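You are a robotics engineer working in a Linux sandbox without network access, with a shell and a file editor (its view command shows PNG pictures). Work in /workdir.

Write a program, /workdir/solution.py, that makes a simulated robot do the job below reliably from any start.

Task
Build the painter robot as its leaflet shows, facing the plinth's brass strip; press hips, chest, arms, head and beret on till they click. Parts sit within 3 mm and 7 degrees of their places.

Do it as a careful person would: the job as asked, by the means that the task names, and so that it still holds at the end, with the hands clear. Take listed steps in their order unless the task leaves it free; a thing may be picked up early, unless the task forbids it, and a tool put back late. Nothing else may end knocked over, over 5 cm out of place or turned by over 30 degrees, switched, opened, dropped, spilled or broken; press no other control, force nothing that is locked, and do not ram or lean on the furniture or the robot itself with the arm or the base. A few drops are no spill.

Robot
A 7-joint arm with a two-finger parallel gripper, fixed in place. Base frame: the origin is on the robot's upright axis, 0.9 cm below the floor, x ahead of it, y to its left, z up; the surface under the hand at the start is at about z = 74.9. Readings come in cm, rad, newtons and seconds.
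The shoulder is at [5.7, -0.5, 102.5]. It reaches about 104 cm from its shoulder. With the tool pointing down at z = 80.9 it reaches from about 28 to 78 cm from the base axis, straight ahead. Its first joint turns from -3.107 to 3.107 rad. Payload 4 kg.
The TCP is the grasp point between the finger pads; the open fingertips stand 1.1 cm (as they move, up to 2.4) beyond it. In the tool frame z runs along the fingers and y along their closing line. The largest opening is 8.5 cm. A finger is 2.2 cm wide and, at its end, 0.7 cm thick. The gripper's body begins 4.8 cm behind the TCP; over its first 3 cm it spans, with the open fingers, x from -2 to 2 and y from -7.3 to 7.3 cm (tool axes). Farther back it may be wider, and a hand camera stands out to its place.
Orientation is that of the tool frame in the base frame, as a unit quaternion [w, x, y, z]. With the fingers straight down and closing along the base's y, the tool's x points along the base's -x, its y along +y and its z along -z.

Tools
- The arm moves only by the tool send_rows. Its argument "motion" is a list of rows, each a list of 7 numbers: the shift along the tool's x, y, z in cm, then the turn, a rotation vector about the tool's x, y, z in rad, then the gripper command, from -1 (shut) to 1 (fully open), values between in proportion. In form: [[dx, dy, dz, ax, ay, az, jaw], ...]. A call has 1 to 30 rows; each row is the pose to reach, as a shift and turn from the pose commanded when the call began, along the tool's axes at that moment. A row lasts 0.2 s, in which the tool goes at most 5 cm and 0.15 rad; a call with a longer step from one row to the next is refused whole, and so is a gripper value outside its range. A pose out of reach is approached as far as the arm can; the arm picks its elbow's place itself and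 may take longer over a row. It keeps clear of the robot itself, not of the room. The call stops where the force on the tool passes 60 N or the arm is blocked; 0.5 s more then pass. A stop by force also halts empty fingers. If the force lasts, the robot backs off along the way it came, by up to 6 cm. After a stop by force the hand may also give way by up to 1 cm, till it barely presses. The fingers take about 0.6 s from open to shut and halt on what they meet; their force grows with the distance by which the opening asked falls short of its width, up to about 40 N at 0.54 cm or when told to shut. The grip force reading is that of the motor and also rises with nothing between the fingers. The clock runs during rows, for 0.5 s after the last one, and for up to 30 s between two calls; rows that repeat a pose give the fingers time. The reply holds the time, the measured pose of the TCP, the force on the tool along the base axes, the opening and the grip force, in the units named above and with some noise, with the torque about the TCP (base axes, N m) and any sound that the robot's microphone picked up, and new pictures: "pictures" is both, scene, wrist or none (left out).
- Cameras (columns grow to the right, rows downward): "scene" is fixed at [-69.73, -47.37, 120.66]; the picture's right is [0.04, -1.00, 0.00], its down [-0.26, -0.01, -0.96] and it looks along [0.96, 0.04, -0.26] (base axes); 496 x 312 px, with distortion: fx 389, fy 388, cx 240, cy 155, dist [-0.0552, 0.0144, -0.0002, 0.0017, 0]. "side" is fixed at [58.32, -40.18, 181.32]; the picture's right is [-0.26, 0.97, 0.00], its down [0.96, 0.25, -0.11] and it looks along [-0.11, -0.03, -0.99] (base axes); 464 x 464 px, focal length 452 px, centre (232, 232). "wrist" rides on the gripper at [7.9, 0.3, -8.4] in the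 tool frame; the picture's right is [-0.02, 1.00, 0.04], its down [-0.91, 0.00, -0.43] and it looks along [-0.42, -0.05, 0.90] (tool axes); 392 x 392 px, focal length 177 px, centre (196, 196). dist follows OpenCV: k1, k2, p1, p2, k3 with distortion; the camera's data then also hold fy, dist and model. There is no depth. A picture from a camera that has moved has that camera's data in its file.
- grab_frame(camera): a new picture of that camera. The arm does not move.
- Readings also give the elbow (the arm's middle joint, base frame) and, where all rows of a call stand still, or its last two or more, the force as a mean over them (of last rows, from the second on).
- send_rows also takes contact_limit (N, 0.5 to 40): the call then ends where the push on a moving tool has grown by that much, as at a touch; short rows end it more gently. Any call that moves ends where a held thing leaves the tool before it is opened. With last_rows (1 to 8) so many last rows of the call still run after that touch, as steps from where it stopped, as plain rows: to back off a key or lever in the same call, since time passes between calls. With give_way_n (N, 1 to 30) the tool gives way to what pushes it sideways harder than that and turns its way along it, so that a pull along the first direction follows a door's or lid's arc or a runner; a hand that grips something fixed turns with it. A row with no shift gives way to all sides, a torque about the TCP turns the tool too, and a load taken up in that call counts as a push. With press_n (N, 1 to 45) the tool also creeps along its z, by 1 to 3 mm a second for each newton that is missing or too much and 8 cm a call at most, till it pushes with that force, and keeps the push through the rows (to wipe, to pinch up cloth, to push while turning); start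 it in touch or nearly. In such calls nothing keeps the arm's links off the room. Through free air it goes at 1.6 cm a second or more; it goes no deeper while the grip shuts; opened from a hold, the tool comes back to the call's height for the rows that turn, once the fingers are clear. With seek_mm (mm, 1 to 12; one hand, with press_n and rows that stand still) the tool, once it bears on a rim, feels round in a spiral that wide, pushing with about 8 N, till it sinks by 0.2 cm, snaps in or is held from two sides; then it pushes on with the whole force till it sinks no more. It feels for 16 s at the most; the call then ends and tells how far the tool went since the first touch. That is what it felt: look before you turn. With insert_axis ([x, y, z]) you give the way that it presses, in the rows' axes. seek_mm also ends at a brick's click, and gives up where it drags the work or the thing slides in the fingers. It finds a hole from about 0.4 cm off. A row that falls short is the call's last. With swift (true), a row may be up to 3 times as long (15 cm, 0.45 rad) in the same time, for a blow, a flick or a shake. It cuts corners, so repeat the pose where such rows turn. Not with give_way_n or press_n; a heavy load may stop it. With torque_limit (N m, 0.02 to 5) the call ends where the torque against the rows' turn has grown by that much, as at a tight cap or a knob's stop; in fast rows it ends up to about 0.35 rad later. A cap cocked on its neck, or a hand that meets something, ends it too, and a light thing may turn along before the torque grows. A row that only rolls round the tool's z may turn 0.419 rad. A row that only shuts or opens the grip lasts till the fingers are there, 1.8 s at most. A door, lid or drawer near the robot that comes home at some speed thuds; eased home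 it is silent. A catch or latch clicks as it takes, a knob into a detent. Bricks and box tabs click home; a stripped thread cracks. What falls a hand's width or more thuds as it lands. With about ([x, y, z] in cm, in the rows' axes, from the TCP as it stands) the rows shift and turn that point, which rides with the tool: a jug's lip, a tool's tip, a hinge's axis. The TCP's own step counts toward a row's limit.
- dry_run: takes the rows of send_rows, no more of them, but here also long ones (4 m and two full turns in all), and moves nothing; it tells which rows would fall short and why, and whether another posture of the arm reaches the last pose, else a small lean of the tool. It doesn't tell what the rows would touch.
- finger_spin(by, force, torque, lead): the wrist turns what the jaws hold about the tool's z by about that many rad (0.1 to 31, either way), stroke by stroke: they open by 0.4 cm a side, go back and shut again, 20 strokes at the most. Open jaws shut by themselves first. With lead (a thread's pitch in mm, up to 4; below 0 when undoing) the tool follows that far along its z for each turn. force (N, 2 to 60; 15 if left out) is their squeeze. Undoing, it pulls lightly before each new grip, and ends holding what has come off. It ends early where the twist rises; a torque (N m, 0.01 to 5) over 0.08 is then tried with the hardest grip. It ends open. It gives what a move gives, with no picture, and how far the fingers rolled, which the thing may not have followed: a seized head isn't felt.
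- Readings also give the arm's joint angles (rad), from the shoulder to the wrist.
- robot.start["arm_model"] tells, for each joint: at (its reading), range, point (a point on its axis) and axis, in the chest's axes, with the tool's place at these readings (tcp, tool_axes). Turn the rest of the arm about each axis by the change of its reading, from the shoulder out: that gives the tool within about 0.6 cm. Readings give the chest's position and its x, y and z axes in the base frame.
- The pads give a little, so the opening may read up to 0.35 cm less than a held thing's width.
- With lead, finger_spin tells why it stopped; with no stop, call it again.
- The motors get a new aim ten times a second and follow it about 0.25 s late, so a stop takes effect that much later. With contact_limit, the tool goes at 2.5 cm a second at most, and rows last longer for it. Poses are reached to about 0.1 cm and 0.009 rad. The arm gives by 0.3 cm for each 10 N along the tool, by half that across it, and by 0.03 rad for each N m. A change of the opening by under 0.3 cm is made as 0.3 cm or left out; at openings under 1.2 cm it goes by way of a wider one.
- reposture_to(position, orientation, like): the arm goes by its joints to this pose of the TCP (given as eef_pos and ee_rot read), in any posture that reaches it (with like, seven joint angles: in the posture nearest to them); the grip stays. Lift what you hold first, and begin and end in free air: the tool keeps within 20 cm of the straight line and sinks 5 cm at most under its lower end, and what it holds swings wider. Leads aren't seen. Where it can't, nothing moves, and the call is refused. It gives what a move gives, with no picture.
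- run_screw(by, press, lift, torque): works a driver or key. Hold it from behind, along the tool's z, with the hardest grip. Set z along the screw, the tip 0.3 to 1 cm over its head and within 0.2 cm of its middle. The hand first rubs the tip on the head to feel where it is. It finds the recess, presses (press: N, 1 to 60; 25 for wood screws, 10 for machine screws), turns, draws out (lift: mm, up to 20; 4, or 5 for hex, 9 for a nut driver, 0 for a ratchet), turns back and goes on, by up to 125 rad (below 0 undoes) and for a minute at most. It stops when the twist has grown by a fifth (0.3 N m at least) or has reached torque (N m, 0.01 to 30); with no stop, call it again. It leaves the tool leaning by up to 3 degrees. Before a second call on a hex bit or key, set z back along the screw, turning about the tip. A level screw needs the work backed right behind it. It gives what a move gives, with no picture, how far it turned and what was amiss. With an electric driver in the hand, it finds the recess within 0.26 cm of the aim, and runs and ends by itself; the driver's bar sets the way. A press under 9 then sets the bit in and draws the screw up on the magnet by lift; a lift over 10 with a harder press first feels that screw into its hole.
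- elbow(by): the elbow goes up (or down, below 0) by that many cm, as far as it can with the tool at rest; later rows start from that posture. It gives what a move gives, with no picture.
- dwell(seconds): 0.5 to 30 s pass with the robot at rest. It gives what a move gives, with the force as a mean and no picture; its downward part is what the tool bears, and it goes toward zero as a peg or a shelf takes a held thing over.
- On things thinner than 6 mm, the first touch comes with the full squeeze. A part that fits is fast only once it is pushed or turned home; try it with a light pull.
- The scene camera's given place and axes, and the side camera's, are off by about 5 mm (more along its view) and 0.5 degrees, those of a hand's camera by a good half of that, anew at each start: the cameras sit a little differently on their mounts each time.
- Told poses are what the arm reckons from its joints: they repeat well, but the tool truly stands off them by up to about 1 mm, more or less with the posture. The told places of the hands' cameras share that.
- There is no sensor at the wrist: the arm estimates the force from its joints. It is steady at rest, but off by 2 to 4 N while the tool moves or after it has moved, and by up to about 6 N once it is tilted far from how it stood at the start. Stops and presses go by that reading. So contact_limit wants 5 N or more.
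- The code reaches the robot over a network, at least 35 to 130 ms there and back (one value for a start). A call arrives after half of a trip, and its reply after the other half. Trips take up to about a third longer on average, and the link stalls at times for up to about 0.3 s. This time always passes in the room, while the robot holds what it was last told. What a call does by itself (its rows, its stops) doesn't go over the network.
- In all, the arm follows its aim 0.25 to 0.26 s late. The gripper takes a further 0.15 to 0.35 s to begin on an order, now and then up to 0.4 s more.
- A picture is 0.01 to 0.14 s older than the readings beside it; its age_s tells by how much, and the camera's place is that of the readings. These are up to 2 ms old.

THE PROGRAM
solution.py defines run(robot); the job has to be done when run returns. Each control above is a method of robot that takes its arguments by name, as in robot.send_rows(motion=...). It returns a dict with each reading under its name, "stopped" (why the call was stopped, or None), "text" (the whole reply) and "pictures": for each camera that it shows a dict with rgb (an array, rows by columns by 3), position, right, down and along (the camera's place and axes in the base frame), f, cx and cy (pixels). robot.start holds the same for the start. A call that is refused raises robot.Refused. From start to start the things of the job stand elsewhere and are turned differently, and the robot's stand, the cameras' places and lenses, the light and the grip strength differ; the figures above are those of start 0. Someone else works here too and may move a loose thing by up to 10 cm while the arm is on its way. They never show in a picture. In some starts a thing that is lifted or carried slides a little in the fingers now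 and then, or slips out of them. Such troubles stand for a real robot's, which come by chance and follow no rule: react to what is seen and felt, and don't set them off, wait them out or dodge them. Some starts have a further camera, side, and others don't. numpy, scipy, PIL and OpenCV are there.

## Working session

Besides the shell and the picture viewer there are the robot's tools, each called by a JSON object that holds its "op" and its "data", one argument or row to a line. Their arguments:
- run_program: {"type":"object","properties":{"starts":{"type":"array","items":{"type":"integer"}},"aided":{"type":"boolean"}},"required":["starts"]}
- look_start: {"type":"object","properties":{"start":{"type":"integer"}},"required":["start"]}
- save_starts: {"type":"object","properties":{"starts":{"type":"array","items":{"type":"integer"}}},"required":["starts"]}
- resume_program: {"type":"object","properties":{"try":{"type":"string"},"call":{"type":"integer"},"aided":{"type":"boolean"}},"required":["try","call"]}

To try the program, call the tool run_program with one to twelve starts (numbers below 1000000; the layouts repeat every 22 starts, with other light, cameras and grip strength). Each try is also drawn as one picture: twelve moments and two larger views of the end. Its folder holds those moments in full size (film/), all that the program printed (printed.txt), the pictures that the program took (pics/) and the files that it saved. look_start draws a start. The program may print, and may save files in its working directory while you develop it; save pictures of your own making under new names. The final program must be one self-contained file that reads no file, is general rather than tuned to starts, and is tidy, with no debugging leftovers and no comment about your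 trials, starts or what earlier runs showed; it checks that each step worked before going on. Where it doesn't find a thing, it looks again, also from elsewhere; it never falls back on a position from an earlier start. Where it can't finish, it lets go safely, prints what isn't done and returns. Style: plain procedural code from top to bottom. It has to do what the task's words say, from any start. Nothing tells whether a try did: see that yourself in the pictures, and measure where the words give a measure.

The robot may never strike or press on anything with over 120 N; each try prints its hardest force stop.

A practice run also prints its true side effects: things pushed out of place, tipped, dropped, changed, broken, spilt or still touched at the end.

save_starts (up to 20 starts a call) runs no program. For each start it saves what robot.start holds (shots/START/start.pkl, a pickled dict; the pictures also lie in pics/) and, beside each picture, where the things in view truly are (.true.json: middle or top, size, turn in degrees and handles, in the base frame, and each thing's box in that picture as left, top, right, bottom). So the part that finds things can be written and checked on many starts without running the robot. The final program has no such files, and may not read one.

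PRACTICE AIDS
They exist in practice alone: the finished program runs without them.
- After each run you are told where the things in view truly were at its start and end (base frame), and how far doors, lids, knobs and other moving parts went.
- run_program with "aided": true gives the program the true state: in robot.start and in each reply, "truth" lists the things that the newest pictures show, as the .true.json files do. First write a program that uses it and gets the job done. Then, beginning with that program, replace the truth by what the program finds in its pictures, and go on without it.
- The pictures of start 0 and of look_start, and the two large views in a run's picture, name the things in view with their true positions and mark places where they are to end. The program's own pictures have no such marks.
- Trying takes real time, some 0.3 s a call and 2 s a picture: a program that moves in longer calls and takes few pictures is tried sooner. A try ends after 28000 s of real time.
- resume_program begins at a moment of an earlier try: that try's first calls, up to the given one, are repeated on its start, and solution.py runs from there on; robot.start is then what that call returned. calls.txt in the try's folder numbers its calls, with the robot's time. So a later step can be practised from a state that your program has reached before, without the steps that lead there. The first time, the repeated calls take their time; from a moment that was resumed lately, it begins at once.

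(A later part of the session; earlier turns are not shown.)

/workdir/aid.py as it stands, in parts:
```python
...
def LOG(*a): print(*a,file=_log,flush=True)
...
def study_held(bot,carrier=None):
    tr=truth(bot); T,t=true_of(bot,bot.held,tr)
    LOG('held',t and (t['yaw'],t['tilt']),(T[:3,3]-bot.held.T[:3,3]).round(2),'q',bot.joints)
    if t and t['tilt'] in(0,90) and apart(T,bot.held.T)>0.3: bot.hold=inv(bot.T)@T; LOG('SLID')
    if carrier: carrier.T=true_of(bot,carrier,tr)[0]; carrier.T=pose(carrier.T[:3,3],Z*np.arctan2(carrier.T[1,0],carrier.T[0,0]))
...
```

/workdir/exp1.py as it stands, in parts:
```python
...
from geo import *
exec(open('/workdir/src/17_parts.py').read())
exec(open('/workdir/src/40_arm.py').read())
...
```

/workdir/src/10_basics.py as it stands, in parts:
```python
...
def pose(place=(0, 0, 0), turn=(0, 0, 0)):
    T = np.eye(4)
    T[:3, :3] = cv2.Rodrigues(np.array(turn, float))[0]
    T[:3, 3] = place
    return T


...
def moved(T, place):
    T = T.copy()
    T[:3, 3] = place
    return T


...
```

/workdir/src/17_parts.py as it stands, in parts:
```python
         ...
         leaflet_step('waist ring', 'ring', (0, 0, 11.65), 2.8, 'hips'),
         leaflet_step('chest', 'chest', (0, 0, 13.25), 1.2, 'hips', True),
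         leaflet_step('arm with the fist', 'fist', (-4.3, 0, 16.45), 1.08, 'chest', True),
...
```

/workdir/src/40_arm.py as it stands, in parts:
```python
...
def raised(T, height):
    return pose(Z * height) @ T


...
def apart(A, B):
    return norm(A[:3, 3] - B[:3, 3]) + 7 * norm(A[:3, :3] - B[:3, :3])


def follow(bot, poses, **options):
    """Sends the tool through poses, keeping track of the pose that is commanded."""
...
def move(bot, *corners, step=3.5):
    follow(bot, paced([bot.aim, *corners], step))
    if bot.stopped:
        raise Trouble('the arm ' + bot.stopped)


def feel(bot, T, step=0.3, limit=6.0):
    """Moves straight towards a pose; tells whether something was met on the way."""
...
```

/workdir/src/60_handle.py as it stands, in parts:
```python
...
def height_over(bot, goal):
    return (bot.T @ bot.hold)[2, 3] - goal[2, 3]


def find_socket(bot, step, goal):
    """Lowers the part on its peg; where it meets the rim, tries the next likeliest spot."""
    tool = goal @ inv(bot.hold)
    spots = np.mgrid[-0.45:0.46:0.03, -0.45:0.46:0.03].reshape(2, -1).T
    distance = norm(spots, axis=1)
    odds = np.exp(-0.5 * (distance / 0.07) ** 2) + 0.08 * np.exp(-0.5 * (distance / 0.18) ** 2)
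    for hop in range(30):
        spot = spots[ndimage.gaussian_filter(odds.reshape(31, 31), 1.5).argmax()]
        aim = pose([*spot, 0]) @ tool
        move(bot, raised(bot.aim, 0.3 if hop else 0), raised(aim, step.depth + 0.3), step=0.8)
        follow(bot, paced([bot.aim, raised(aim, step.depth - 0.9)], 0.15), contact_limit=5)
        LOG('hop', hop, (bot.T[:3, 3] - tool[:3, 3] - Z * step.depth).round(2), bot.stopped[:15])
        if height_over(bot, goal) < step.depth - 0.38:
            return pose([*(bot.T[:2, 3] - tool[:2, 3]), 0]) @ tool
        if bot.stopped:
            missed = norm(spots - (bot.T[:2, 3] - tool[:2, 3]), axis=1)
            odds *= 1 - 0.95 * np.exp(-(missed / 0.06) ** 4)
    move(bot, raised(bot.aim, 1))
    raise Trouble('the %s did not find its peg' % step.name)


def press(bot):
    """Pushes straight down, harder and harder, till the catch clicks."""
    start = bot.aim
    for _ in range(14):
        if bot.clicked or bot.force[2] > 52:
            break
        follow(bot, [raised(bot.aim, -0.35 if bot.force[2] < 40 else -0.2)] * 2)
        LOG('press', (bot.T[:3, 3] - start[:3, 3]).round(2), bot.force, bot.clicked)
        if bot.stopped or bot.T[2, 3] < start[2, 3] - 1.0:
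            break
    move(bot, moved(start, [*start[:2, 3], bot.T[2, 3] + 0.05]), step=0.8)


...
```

```bash
cd /workdir && cat > lg.py <<'E'
import sys,re
o=''
for l in open(sys.argv[1]):
    l=re.sub(r' +',' ',l.strip()).replace('[ ','[').replace(' ]',']')
    if l.startswith('hop'):
        v=[round(float(x)*100) for x in re.search(r'\[(.*)\]',l).group(1).split()]; o+=' (%d %d %d)%s'%(*v,'' if 'stopped' in l else '!')
    elif l.startswith('press'):
        a,b=re.findall(r'\[(.*?)\]',l); o+=' p%s/%.0f%s'%(a.split()[2],float(b.split()[2]),'*' if 'True' in l else '')
    else: o+=('\n' if l.startswith('==') else ' | ')+l
print(o)
E
python lg.py runs/014_start20/log.txt;  python lg.py runs/014_start13/log.txt
```

```text
== right boot True 4.9 3.1 time: 8.2 | e | held (-28.0, 0) [-0.04 -0.03 -0.01] q [-0.55 0.651 -0.178 1.485 0.126 1.009 -0.134] (-1 -4 -8) (0 -3 -6) (-3 -2 -92)! | seated 1.5 [-0.3 0.3 -1.6]
== left boot True 4.9 4.1 time: 39.9 | held (-27.0, 0) [-0.1 -0.02 0.02] q [-0.531 0.737 -0.164 1.319 0.124 1.096 -0.12] (5 -3 -90)! | seated 1.48 [-0.6 2. 0.]
== right leg True 2.45 1.0 time: 64.2 | held (-102.0, 0) [-0.04 -0.02 -0.05] q [-0.536 0.635 -0.192 1.445 0.127 1.075 -0.148] (1 -3 -86)! | seated -0.05 [1.3 0. -1.]
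== left leg True 2.45 0.7 time: 91.9 | held (48.0, 0) [0.02 -0.07 -0.05] q [-0.511 0.716 -0.162 1.288 0.115 1.148 -0.126] (0 -4 -18) (-4 3 -89)! | seated -0.04 [-0.9 -0.8 4.6]
== hips True 1.0 1.8 time: 120.6 | held (-27.0, 0) [-0.07 0.03 0.01] q [-0.709 0.723 -0.527 1.353 0.374 1.166 1.244] (-3 -4 -47) | seated 0.72 [-0.4 0.1 0.] p-0.02/5 p-0.02/11 p-0.03/16 p-0.03/23 p-0.04/28 p-0.05/34 p-0.14/38*
== waist ring True 3.35 3.3 time: 152.8 | held (78.0, 0) [-0.03 -0.05 0.05] q [-0.525 0.648 -0.18 1.34 0.117 1.162 -0.138] (1 -7 -89)! | seated 0.04 [-0.6 0.8 0.4]
== chest False 5.2 12.2 time: 179.6 | held (-37.0, 90) [-0.14 -0.02 0.07] q [-0.733 0.948 -0.134 1.215 0.129 0.988 -0.077]
== chest False 1.0 8.9 time: 209.5 | held (-5.0, 4) [0.01 0.03 -0.18] q [0.11 0.96 -0.518 1.628 1.054 1.531 0.353]
== chest True 4.2 0.2 time: 237.3 | held (-27.0, 0) [-0.03 -0.01 -0.01] q [-0.651 0.661 -0.417 1.297 0.271 1.237 -0.25] (-3 -4 -88)! | seated 0.18 [-0.4 -0.3 0.4] p-0./5 p-0.01/11 p-0.02/16 p-0.14/19*
== arm with the fist True 1.6 3.2 time: 267.9 | held (-27.0, 0) [-0.11 -0.06 -0.01] q [-0.958 0.649 -0.81 1.442 0.475 1.255 1.199] (0 4 -89)! | seated 0.07 [1.1 1.2 0.2] p-0.01/6 p-0.02/11 p-0.03/16 p-0.14/21*
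== arm with the flat hand True 1.6 3.6 time: 308.1 | held (-27.0, 0) [-0.02 -0.01 0.03] q [-0.513 0.716 -0.049 1.087 0.03 1.339 -1.569] (0 1 -87)! | seated 0.08 [0.9 -0.5 5.3] p-0.02/6 p-0.03/11 p-0.04/15 p-0.05/21 p-0.14/24*
== collar True 3.5 3.8 time: 351.6 | held (-116.0, 0) [-0.07 0.04 0.03] q [-0.668 0.635 -0.454 1.213 0.265 1.351 -0.234] (-7 -2 -91)! | seated -0.05 [1.2 -0.8 -1.3]
== head True 5.4 0.9 time: 379.8 | held (-27.0, 1) [-0.06 -0.01 -0.21] q [-0.813 0.712 -0.789 1.192 0.487 1.426 1.182] (2 4 -2) (-1 3 -1) (1 -2 2) (-6 -3 6) (7 -4 3) (-11 3 4) (-7 -16 20) (6 4 -2) (0 8 -2) (-3 -19 20) (-1 -19 20) (-2 -17 20) (0 -2 5) (4 -6 6) (-5 6 -1) (12 -1 1) (5 6 -9) (-15 -11 18) (-3 7 -1) (3 8 -4) (10 -12 5) (-5 6 0) (9 8 -8) (-13 -18 20) (-11 -18 20) (-12 -16 19) (-11 -13 18) (-7 7 0) (-2 8 -4) (-1 9 -2) | TROUBLE the head did not find its peg time: 473.5 | force: [0.1, -0.2, -1.8] | finger_gap: 5.4 [55.1 -22.03 24.485]

== right boot True 4.9 2.9 time: 9.8 | e | held (83.0, 0) [-0.08 0.04 -0.05] q [0.792 0.539 0.545 1.775 -0.347 0.922 -1.806] (2 -7 -94)! | seated 1.46 [-0.1 -0.4 -0.3]
== left boot True 4.9 2.7 time: 39.2 | held (82.0, 0) [-0.1 -0.04 -0.04] q [0.335 0.565 -0.244 1.67 0.168 0.932 0.785] (2 0 -89)! | seated 1.46 [0.7 -0.3 0.]
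== right leg True 2.45 1.1 time: 71.1 | held (-53.0, 0) [0.02 0.03 -0.01] q [0.278 0.473 -0.222 1.751 0.122 0.927 0.881] (-1 -2 -90)! | seated -0.07 [-0.2 0. -0.4]
== left leg True 2.45 0.5 time: 101.0 | held (123.0, 0) [-0.06 0.08 0.03] q [0.353 0.518 -0.227 1.672 0.136 0.965 0.801] (0 -4 -92)! | seated -0.06 [0.6 0.2 -1.2]
== hips True 7.0 9.2 time: 130.4 | held (82.0, 0) [0.14 0.06 0.15] q [0.56 0.494 -0.4 2.276 1.618 0.764 0.668] (0 0 -25) (-6 -5 -30) (4 2 -23) (-2 -4 -29) (-4 3 -23) (8 -5 -18) (1 6 -19) (-4 -9 -28) (-5 -4 -30) (-7 -2 -29) (-7 -5 -31) (-5 5 -21) (11 6 -17) (4 -14 -20) (8 4 -20) (5 17 -14) (-10 -7 -36) (-9 -5 -31) (-11 0 -30) (1 0 -28) (3 10 -17) (-2 -1 -29) (1 14 -14) (-4 1 -25) (2 -1 -25) (2 1 -25) (4 2 -24) (2 13 -14) (-5 -1 -30) (0 1 -26) | TROUBLE the hips did not find its peg time: 236.9 | force: [-1.6, -0.9, -2.3] | finger_gap: 7.0 [45.46 20.79 12.855]
```

```bash
cd /workdir && python - <<'E'
s=open('/workdir/src/60_handle.py').read()
a=s.index('def find_socket'); b=s.index('def press(')
s=s[:a]+'''def find_socket(bot, step, goal):
    a = np.random.uniform(0, 6.3)
    tool0 = goal @ inv(bot.hold)
    tool = pose((0.2 * np.cos(a), 0.2 * np.sin(a), 0)) @ tool0
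    move(bot, raised(tool, step.depth + 0.7), step=1)
    feel(bot, raised(tool, step.depth - 0.9), 0.15, 5)
    LOG('touch', (bot.T[:3, 3] - tool0[:3, 3] - Z * step.depth).round(2), bot.stopped[:15])
    for k in range(3):
        if not bot.stopped or height_over(bot, goal) < step.depth - 0.5:
            break
        t0 = float(bot.text.split()[1])
        follow(bot, [bot.aim] * 3, press_n=10, seek_mm=4, insert_axis=(-bot.aim[2, :3]).tolist())
        LOG('seek', round(float(bot.text.split()[1]) - t0), (bot.T[:3, 3] - tool0[:3, 3] - Z * step.depth).round(2), bot.stopped[17:50], bot.force)
        bot.stopped = 'x'
    return moved(tool, [*bot.aim[:2, 3], tool[2, 3]])


'''+s[b:]
open('/workdir/src/60_handle.py','w').write(s)
s=open('/workdir/src/17_parts.py').read()
for a,b in [('0, 13.25), 1.2','0, 13.33), 1.12'),('16.45','16.53'),('18.45','18.53'),('19.45','19.58'),('23.5)','23.6)'),('17.22','17.3'),('16.65','16.73')]: s=s.replace(a,b)
open('/workdir/src/17_parts.py','w').write(s)
s=open('/workdir/aid.py').read()
s=s.replace("if t and t['tilt'] in(0,90) and apart(T,bot.held.T)>0.3: bot.hold=inv(bot.T)@T; LOG('SLID')","if t and t['tilt'] in(0,1,2,90) and norm((T-bot.held.T)[:3,3])>0.14: bot.hold=inv(bot.T)@moved(bot.held.T,T[:3,3]); LOG('SLID')")
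open('/workdir/aid.py','w').write(s)
E
```

```text
(no output)
```

{"op": "run_program", "data": {
  "starts": [20,13,16,3],
  "aided": true
}}

```text
start 20: the program ran to its end; ended at 416 s after 550 calls; force stops 0; side effects: none; picture: runs/015_start20/film.png
truly, at the start (base frame, cm): maquette plinth middle [55.1, -22.3, 79.0], turned -27.0 degrees; robot boot middle [46.0, -6.3, 75.0], turned -99.0 degrees; robot leg middle [25.4, -24.3, 76.1], turned -120.0 degrees; robot boot middle [55.2, -12.2, 75.0], turned -55.0 degrees; robot leg middle [35.9, -24.1, 76.1], turned 5.0 degrees; ribbed waist ring middle [33.7, -20.1, 74.6], turned 65.0 degrees; robot collar middle [19.5, -31.9, 74.3], turned -162.0 degrees; tiny paint pot middle [40.2, -52.5, 75.0], turned 167.0 degrees; tiny paintbrush middle [59.2, 4.5, 77.6], turned -96.0 degrees; robot hip block middle [49.7, -40.4, 76.4], turned -52.0 degrees; robot chest middle [68.8, -15.7, 75.9], turned 112.0 degrees; robot arm with a fist middle [42.4, -43.5, 74.8], turned -104.0 degrees; robot arm with a flat hand middle [33.0, -31.1, 74.8], turned 132.0 degrees; robot head middle [64.9, -6.5, 76.2], turned -142.0 degrees; robot beret middle [45.2, -13.9, 74.9], turned 45.0 degrees; mini lamp middle [22.4, -60.0, 76.0], turned -148.0 degrees
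truly, at the end (base frame, cm): maquette plinth middle [55.1, -22.3, 79.0], turned -27.0 degrees; robot boot middle [53.0, -22.1, 77.2], turned -28.0 degrees; robot leg middle [53.5, -21.3, 80.7], turned -100.0 degrees; robot boot middle [56.5, -23.8, 77.2], turned -26.0 degrees; robot leg middle [56.8, -23.0, 80.7], turned -12.0 degrees; ribbed waist ring middle [55.2, -22.2, 86.2], turned 79.0 degrees; robot collar middle [19.5, -31.9, 74.3], turned -162.0 degrees; tiny paint pot middle [40.2, -52.5, 75.0], turned 167.0 degrees; tiny paintbrush middle [59.2, 4.5, 77.6], turned -96.0 degrees; robot hip block middle [55.2, -22.1, 85.6], turned -27.0 degrees; robot chest middle [51.8, -36.3, 75.9], turned -38.0 degrees; robot arm with a fist middle [42.4, -43.5, 74.8], turned -104.0 degrees; robot arm with a flat hand middle [33.0, -31.1, 74.8], turned 132.0 degrees; robot head middle [63.7, -10.1, 75.8], turned 171.0 degrees; robot beret middle [45.2, -13.9, 74.9], turned 45.0 degrees; brush stand middle [59.1, 7.5, 74.8], turned 80.0 degrees
boot [-0.05 -0.08 -0.04] 0 False
boot [ 0.01 -0.   -0.04] 0 False
leg [ 0.02 -0.09 -0.04] 0 False
left leg moved 5.5
leg [-0.07 -0.1  -0.04] 0 False
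hips the hips slipped from the fingers
hips [-0.   -0.02 -0.04] 0 True
ring [ 0.04 -0.12 -0.04] 0 False
chest the fingers met something beside the chest
chest the fingers met something beside the chest
chest the fingers met something beside the chest
chest the fingers met something beside the chest
chest the fingers met something beside the chest
chest the fingers met something beside the chest
chest [  4.12 -10.59 -11.22] 90 False
arm with the fist no grip on the arm with the fist leads to its place
arm with the fist no grip on the arm with the fist leads to its place
arm with the fist no grip on the arm with the fist leads to its place
arm with the fist no grip on the arm with the fist leads to its place
arm with the fist no grip on the arm with the fist leads to its place
arm with the fist no grip on the arm with the fist leads to its place
arm with the fist no grip on the arm with the fist leads to its place
fist [  5.24 -24.3  -16.51] 0 False
arm with the flat hand no grip on the arm with the flat hand leads to its place
arm with the flat hand no grip on the arm with the flat hand leads to its place
arm with the flat hand no grip on the arm with the flat hand leads to its place
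arm with the flat hand no grip on the arm with the flat hand leads to its place
arm with the flat hand no grip on the arm with the flat hand leads to its place
arm with the flat hand no grip on the arm with the flat hand leads to its place
arm with the flat hand no grip on the arm with the flat hand leads to its place
palm [-21.07 -20.92 -16.51] 0 False
collar no grip on the collar leads to its place
collar no grip on the collar leads to its place
collar no grip on the collar leads to its place
collar no grip on the collar leads to its place
collar no grip on the collar leads to its place
collar no grip on the collar leads to its place
collar no grip on the collar leads to its place
collar [-27.36 -24.97 -18.52] 0 False
odd {'name': 'robot head', 'centre': [63.7, -10.1, 75.8], 'size': [5.4, 4.0, 4.8], 'yaw': 171.0, 'tilt': 90, 'foot_top_z': [73.8, 77.8]}

start 13: the program ran to its end; ended at 854 s after 751 calls; force stops 0; side effects: none; picture: runs/015_start13/film.png
truly, at the start (base frame, cm): maquette plinth middle [46.2, 20.5, 78.8], turned 82.0 degrees; robot boot middle [48.8, 31.4, 74.8], turned -126.0 degrees; robot leg middle [35.1, 5.6, 75.9], turned -129.0 degrees; robot boot middle [49.9, 51.0, 74.8], turned 85.0 degrees; robot leg middle [51.2, 5.3, 75.9], turned 45.0 degrees; ribbed waist ring middle [64.7, 7.4, 74.4], turned -90.0 degrees; robot collar middle [60.3, 22.6, 74.1], turned -45.0 degrees; tiny paint pot middle [57.8, 10.7, 74.8], turned 70.0 degrees; tiny paintbrush middle [48.5, 58.2, 77.8], turned -131.0 degrees; robot hip block middle [65.8, 28.8, 75.4], turned -8.0 degrees; robot chest middle [61.7, 45.6, 75.7], turned 58.0 degrees; robot arm with a fist middle [46.1, -2.2, 74.6], turned 121.0 degrees; robot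 arm with a flat hand middle [39.3, -8.3, 74.6], turned -93.0 degrees; robot head middle [54.7, -7.7, 76.0], turned -87.0 degrees; robot beret middle [38.6, 42.0, 74.7], turned 79.0 degrees
truly, at the end (base frame, cm): maquette plinth middle [46.6, 32.0, 79.4], turned 82.0 degrees; robot boot middle [47.3, 30.0, 77.8], turned 83.0 degrees; robot leg middle [45.7, 30.2, 81.1], turned -46.0 degrees; robot boot middle [47.8, 33.8, 77.8], turned 82.0 degrees; robot leg middle [46.3, 34.0, 81.1], turned 119.0 degrees; ribbed waist ring middle [45.0, 32.3, 86.6], turned -5.0 degrees; robot collar middle [59.8, 23.3, 74.1], turned -45.0 degrees; tiny paint pot middle [71.4, 24.0, 74.7], turned 173.0 degrees; tiny paintbrush middle [50.4, 27.1, 96.4], turned -159.0 degrees; robot hip block middle [45.2, 32.2, 86.0], turned 82.0 degrees; robot chest middle [44.3, 32.4, 91.1], turned 83.0 degrees; robot arm with a fist middle [46.3, 27.8, 92.0], turned 83.0 degrees; robot arm with a flat hand middle [54.3, 29.8, 74.6], turned -133.0 degrees; robot head middle [55.7, -10.2, 76.0], turned -88.0 degrees; robot beret middle [49.6, -2.0, 73.0], turned 112.0 degrees; leaflet middle [82.6, 29.1, 86.9], turned -94.0 degrees
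boot [-0.04  0.03 -0.04] 0 False
left boot the boot slipped from the fingers
left boot the boot slipped from the fingers
boot [-0.07  0.05 -0.04] 0 False
leg [ 0.05 -0.01 -0.04] 0 False
leg [-0.02  0.01 -0.04] 0 False
hips [-0.04  0.06 -0.03] 0 True
ring [-0.04  0.05 -0.04] 0 False
chest [-0.04  0.05 -0.11] 0 True
fist [-0.    0.03 -0.11] 0 True
palm [  1.68 -10.02 -16.51] 0 False
collar the fingers did not get the collar
collar the fingers did not get the collar
collar the fingers did not get the collar
collar the fingers did not get the collar
collar the fingers did not get the collar
collar the fingers did not get the collar
collar the fingers did not get the collar
collar [  1.97 -13.19 -18.52] 0 False
head the fingers met something beside the head
head the fingers met something beside the head
head the fingers met something beside the head
head the fingers met something beside the head
head the fingers met something beside the head
head the fingers met something beside the head
head the fingers met something beside the head
head [-28.83  -7.36 -19.57] 0 False
beret [-22.84  -2.45 -23.09] 180 False
pot [  5.51   0.58 -16.49] 0 False
brush [-1.63  2.27  2.88] 29 False

start 16: the program ran to its end; ended at 813 s after 952 calls; force stops 0; side effects: mq head is still touched; picture: runs/015_start16/film.png
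truly, at the start (base frame, cm): maquette plinth middle [74.9, -4.6, 78.6], turned 36.0 degrees; robot boot middle [30.6, -17.6, 74.6], turned 42.0 degrees; robot leg middle [42.2, -6.6, 75.7], turned 125.0 degrees; robot boot middle [46.5, -37.6, 74.6], turned -36.0 degrees; robot leg middle [49.2, -16.4, 75.7], turned 10.0 degrees; ribbed waist ring middle [65.6, -14.1, 74.2], turned -164.0 degrees; robot collar middle [19.4, -23.0, 73.9], turned 45.0 degrees; tiny paint pot middle [56.7, -32.8, 74.6], turned 135.0 degrees; tiny paintbrush middle [69.8, 4.7, 77.6], turned 42.0 degrees; robot hip block middle [65.6, 13.8, 75.2], turned -176.0 degrees; robot chest middle [55.7, -10.7, 75.5], turned 125.0 degrees; robot arm with a fist middle [53.4, -23.5, 74.4], turned 141.0 degrees; robot arm with a flat hand middle [29.0, -29.5, 74.4], turned 32.0 degrees; robot head middle [37.7, -26.4, 75.8], turned 102.0 degrees; robot beret middle [46.5, -21.2, 74.5], turned -131.0 degrees; mini lamp middle [13.2, -62.5, 75.6], turned -106.0 degrees
truly, at the end (base frame, cm): maquette plinth middle [74.9, -4.6, 78.6], turned 37.0 degrees; robot boot middle [73.8, -6.3, 76.8], turned 37.0 degrees; robot leg middle [73.3, -5.5, 80.3], turned 173.0 degrees; robot boot middle [76.8, -4.0, 76.8], turned 36.0 degrees; robot leg middle [76.2, -3.2, 80.3], turned -7.0 degrees; ribbed waist ring middle [74.7, -4.4, 85.9], turned -106.0 degrees; robot collar middle [19.4, -23.0, 73.9], turned 45.0 degrees; tiny paint pot middle [56.7, -32.8, 74.6], turned 135.0 degrees; tiny paintbrush middle [69.8, 4.7, 77.6], turned 42.0 degrees; robot hip block middle [74.7, -4.4, 85.3], turned 37.0 degrees; robot chest middle [74.7, -4.4, 90.4], turned 37.0 degrees; robot arm with a fist middle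 [72.9, -9.1, 90.9], turned 37.0 degrees; robot arm with a flat hand middle [29.0, -29.5, 74.4], turned 33.0 degrees; robot head middle [75.0, -4.4, 95.8], turned 37.0 degrees; robot beret middle [46.5, -21.2, 74.5], turned -131.0 degrees; brush stand middle [69.8, 4.7, 74.4], turned 42.0 degrees
boot [-0.07  0.03 -0.04] 0 False
boot [-0.05 -0.01 -0.04] 0 False
leg [-0.    0.02 -0.04] 0 False
leg [-0.03  0.12 -0.04] 0 False
hips [-0.04  0.04  0.06] 0 True
ring [-0.1  -0.05  0.06] 0 False
chest [-0.04  0.03 -0.01] 0 True
fist [-0.04  0.04 -0.01] 0 True
arm with the flat hand the fingers met something beside the palm
arm with the flat hand the fingers met something beside the palm
arm with the flat hand the fingers met something beside the palm
arm with the flat hand the fingers met something beside the palm
arm with the flat hand the fingers met something beside the palm
arm with the flat hand the fingers met something beside the palm
arm with the flat hand the fingers met something beside the palm
palm [-55.97   9.5  -16.51] 0 True
collar the fingers did not get the collar
collar the fingers did not get the collar
collar the fingers did not get the collar
collar the fingers did not get the collar
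collar the fingers did not get the collar
collar the fingers did not get the collar
collar the fingers did not get the collar
collar [-55.77  17.41 -18.52] 0 True
head [0.2  0.15 0.55] 7 False
beret the fingers did not get the beret
beret the fingers did not get the beret
beret the fingers did not get the beret
beret the fingers did not get the beret
beret the fingers did not get the beret
beret the fingers did not get the beret
beret the fingers did not get the beret
beret [-32.67   3.58 -23.59] 0 False
paint pot the fingers did not get the pot
paint pot the fingers did not get the pot
paint pot the fingers did not get the pot
paint pot the fingers did not get the pot
paint pot the fingers did not get the pot
paint pot the fingers did not get the pot
paint pot the fingers did not get the pot
pot [-35.81  -6.02 -17.29] 0 False
brush the fingers met something beside the brush
brush the fingers met something beside the brush
brush the fingers met something beside the brush
brush the fingers met something beside the brush
brush the fingers met something beside the brush
brush the fingers met something beside the brush
brush the fingers met something beside the brush
brush [  5.82  15.65 -16.32] 0 False

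start 3: the program ran to its end; ended at 223 s after 196 calls; force stops 0; side effects: none; picture: runs/015_start3/film.png
truly, at the start (base frame, cm): maquette plinth middle [54.0, 19.8, 79.8], turned -21.0 degrees; robot boot middle [58.3, 7.8, 75.7], turned -129.0 degrees; robot leg middle [40.3, 27.8, 76.8], turned -46.0 degrees; robot boot middle [68.6, 13.0, 75.7], turned 79.0 degrees; robot leg middle [46.0, 2.6, 76.8], turned 17.0 degrees; ribbed waist ring middle [19.9, 38.7, 75.3], turned 69.0 degrees; robot collar middle [55.8, 1.4, 75.0], turned -137.0 degrees; tiny paint pot middle [40.8, 47.8, 75.7], turned 60.0 degrees; tiny paintbrush middle [32.9, 28.9, 78.7], turned -111.0 degrees; robot hip block middle [49.0, 50.0, 76.3], turned -11.0 degrees; robot chest middle [60.2, 30.5, 76.6], turned 129.0 degrees; robot arm with a fist middle [41.5, 8.9, 75.5], turned -13.0 degrees; robot arm with a flat hand middle [63.7, -2.0, 75.5], turned 109.0 degrees; robot head middle [69.8, 23.3, 76.9], turned 110.0 degrees; robot beret middle [78.0, 5.7, 75.6], turned 44.0 degrees
truly, at the end (base frame, cm): maquette plinth middle [54.0, 19.8, 79.8], turned -21.0 degrees; robot boot middle [52.0, 19.8, 77.9], turned -20.0 degrees; robot leg middle [52.3, 20.8, 81.4], turned -111.0 degrees; robot boot middle [55.6, 18.5, 77.9], turned -20.0 degrees; robot leg middle [55.9, 19.5, 81.4], turned -6.0 degrees; ribbed waist ring middle [36.5, 38.9, 75.3], turned -139.0 degrees; robot collar middle [55.8, 1.4, 75.0], turned -137.0 degrees; tiny paint pot middle [40.8, 47.8, 75.7], turned 60.0 degrees; tiny paintbrush middle [32.9, 28.9, 78.7], turned -111.0 degrees; robot hip block middle [54.1, 20.1, 86.4], turned -21.0 degrees; robot chest middle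 [60.2, 30.5, 76.6], turned 129.0 degrees; robot arm with a fist middle [41.5, 8.9, 75.5], turned -13.0 degrees; robot arm with a flat hand middle [63.7, -2.0, 75.5], turned 109.0 degrees; robot head middle [69.8, 23.3, 76.9], turned 110.0 degrees; robot beret middle [78.0, 5.7, 75.6], turned 44.0 degrees; brush stand middle [32.9, 28.9, 75.5], turned 131.0 degrees
boot [ 0.02 -0.02 -0.14] 0 False
boot [ 0.06  0.06 -0.14] 0 False
leg [-0.05  0.07 -0.14] 0 False
leg [-0.02  0.15 -0.14] 0 False
hips [-0.01  0.08 -0.03] 0 True
waist ring the ring slipped from the fingers
odd {'name': 'ribbed waist ring', 'centre': [36.5, 38.9, 75.3], 'size': [3.4, 3.2, 1.6], 'yaw': -139.0, 'tilt': 180, 'foot_top_z': [74.5, 76.1]}
```

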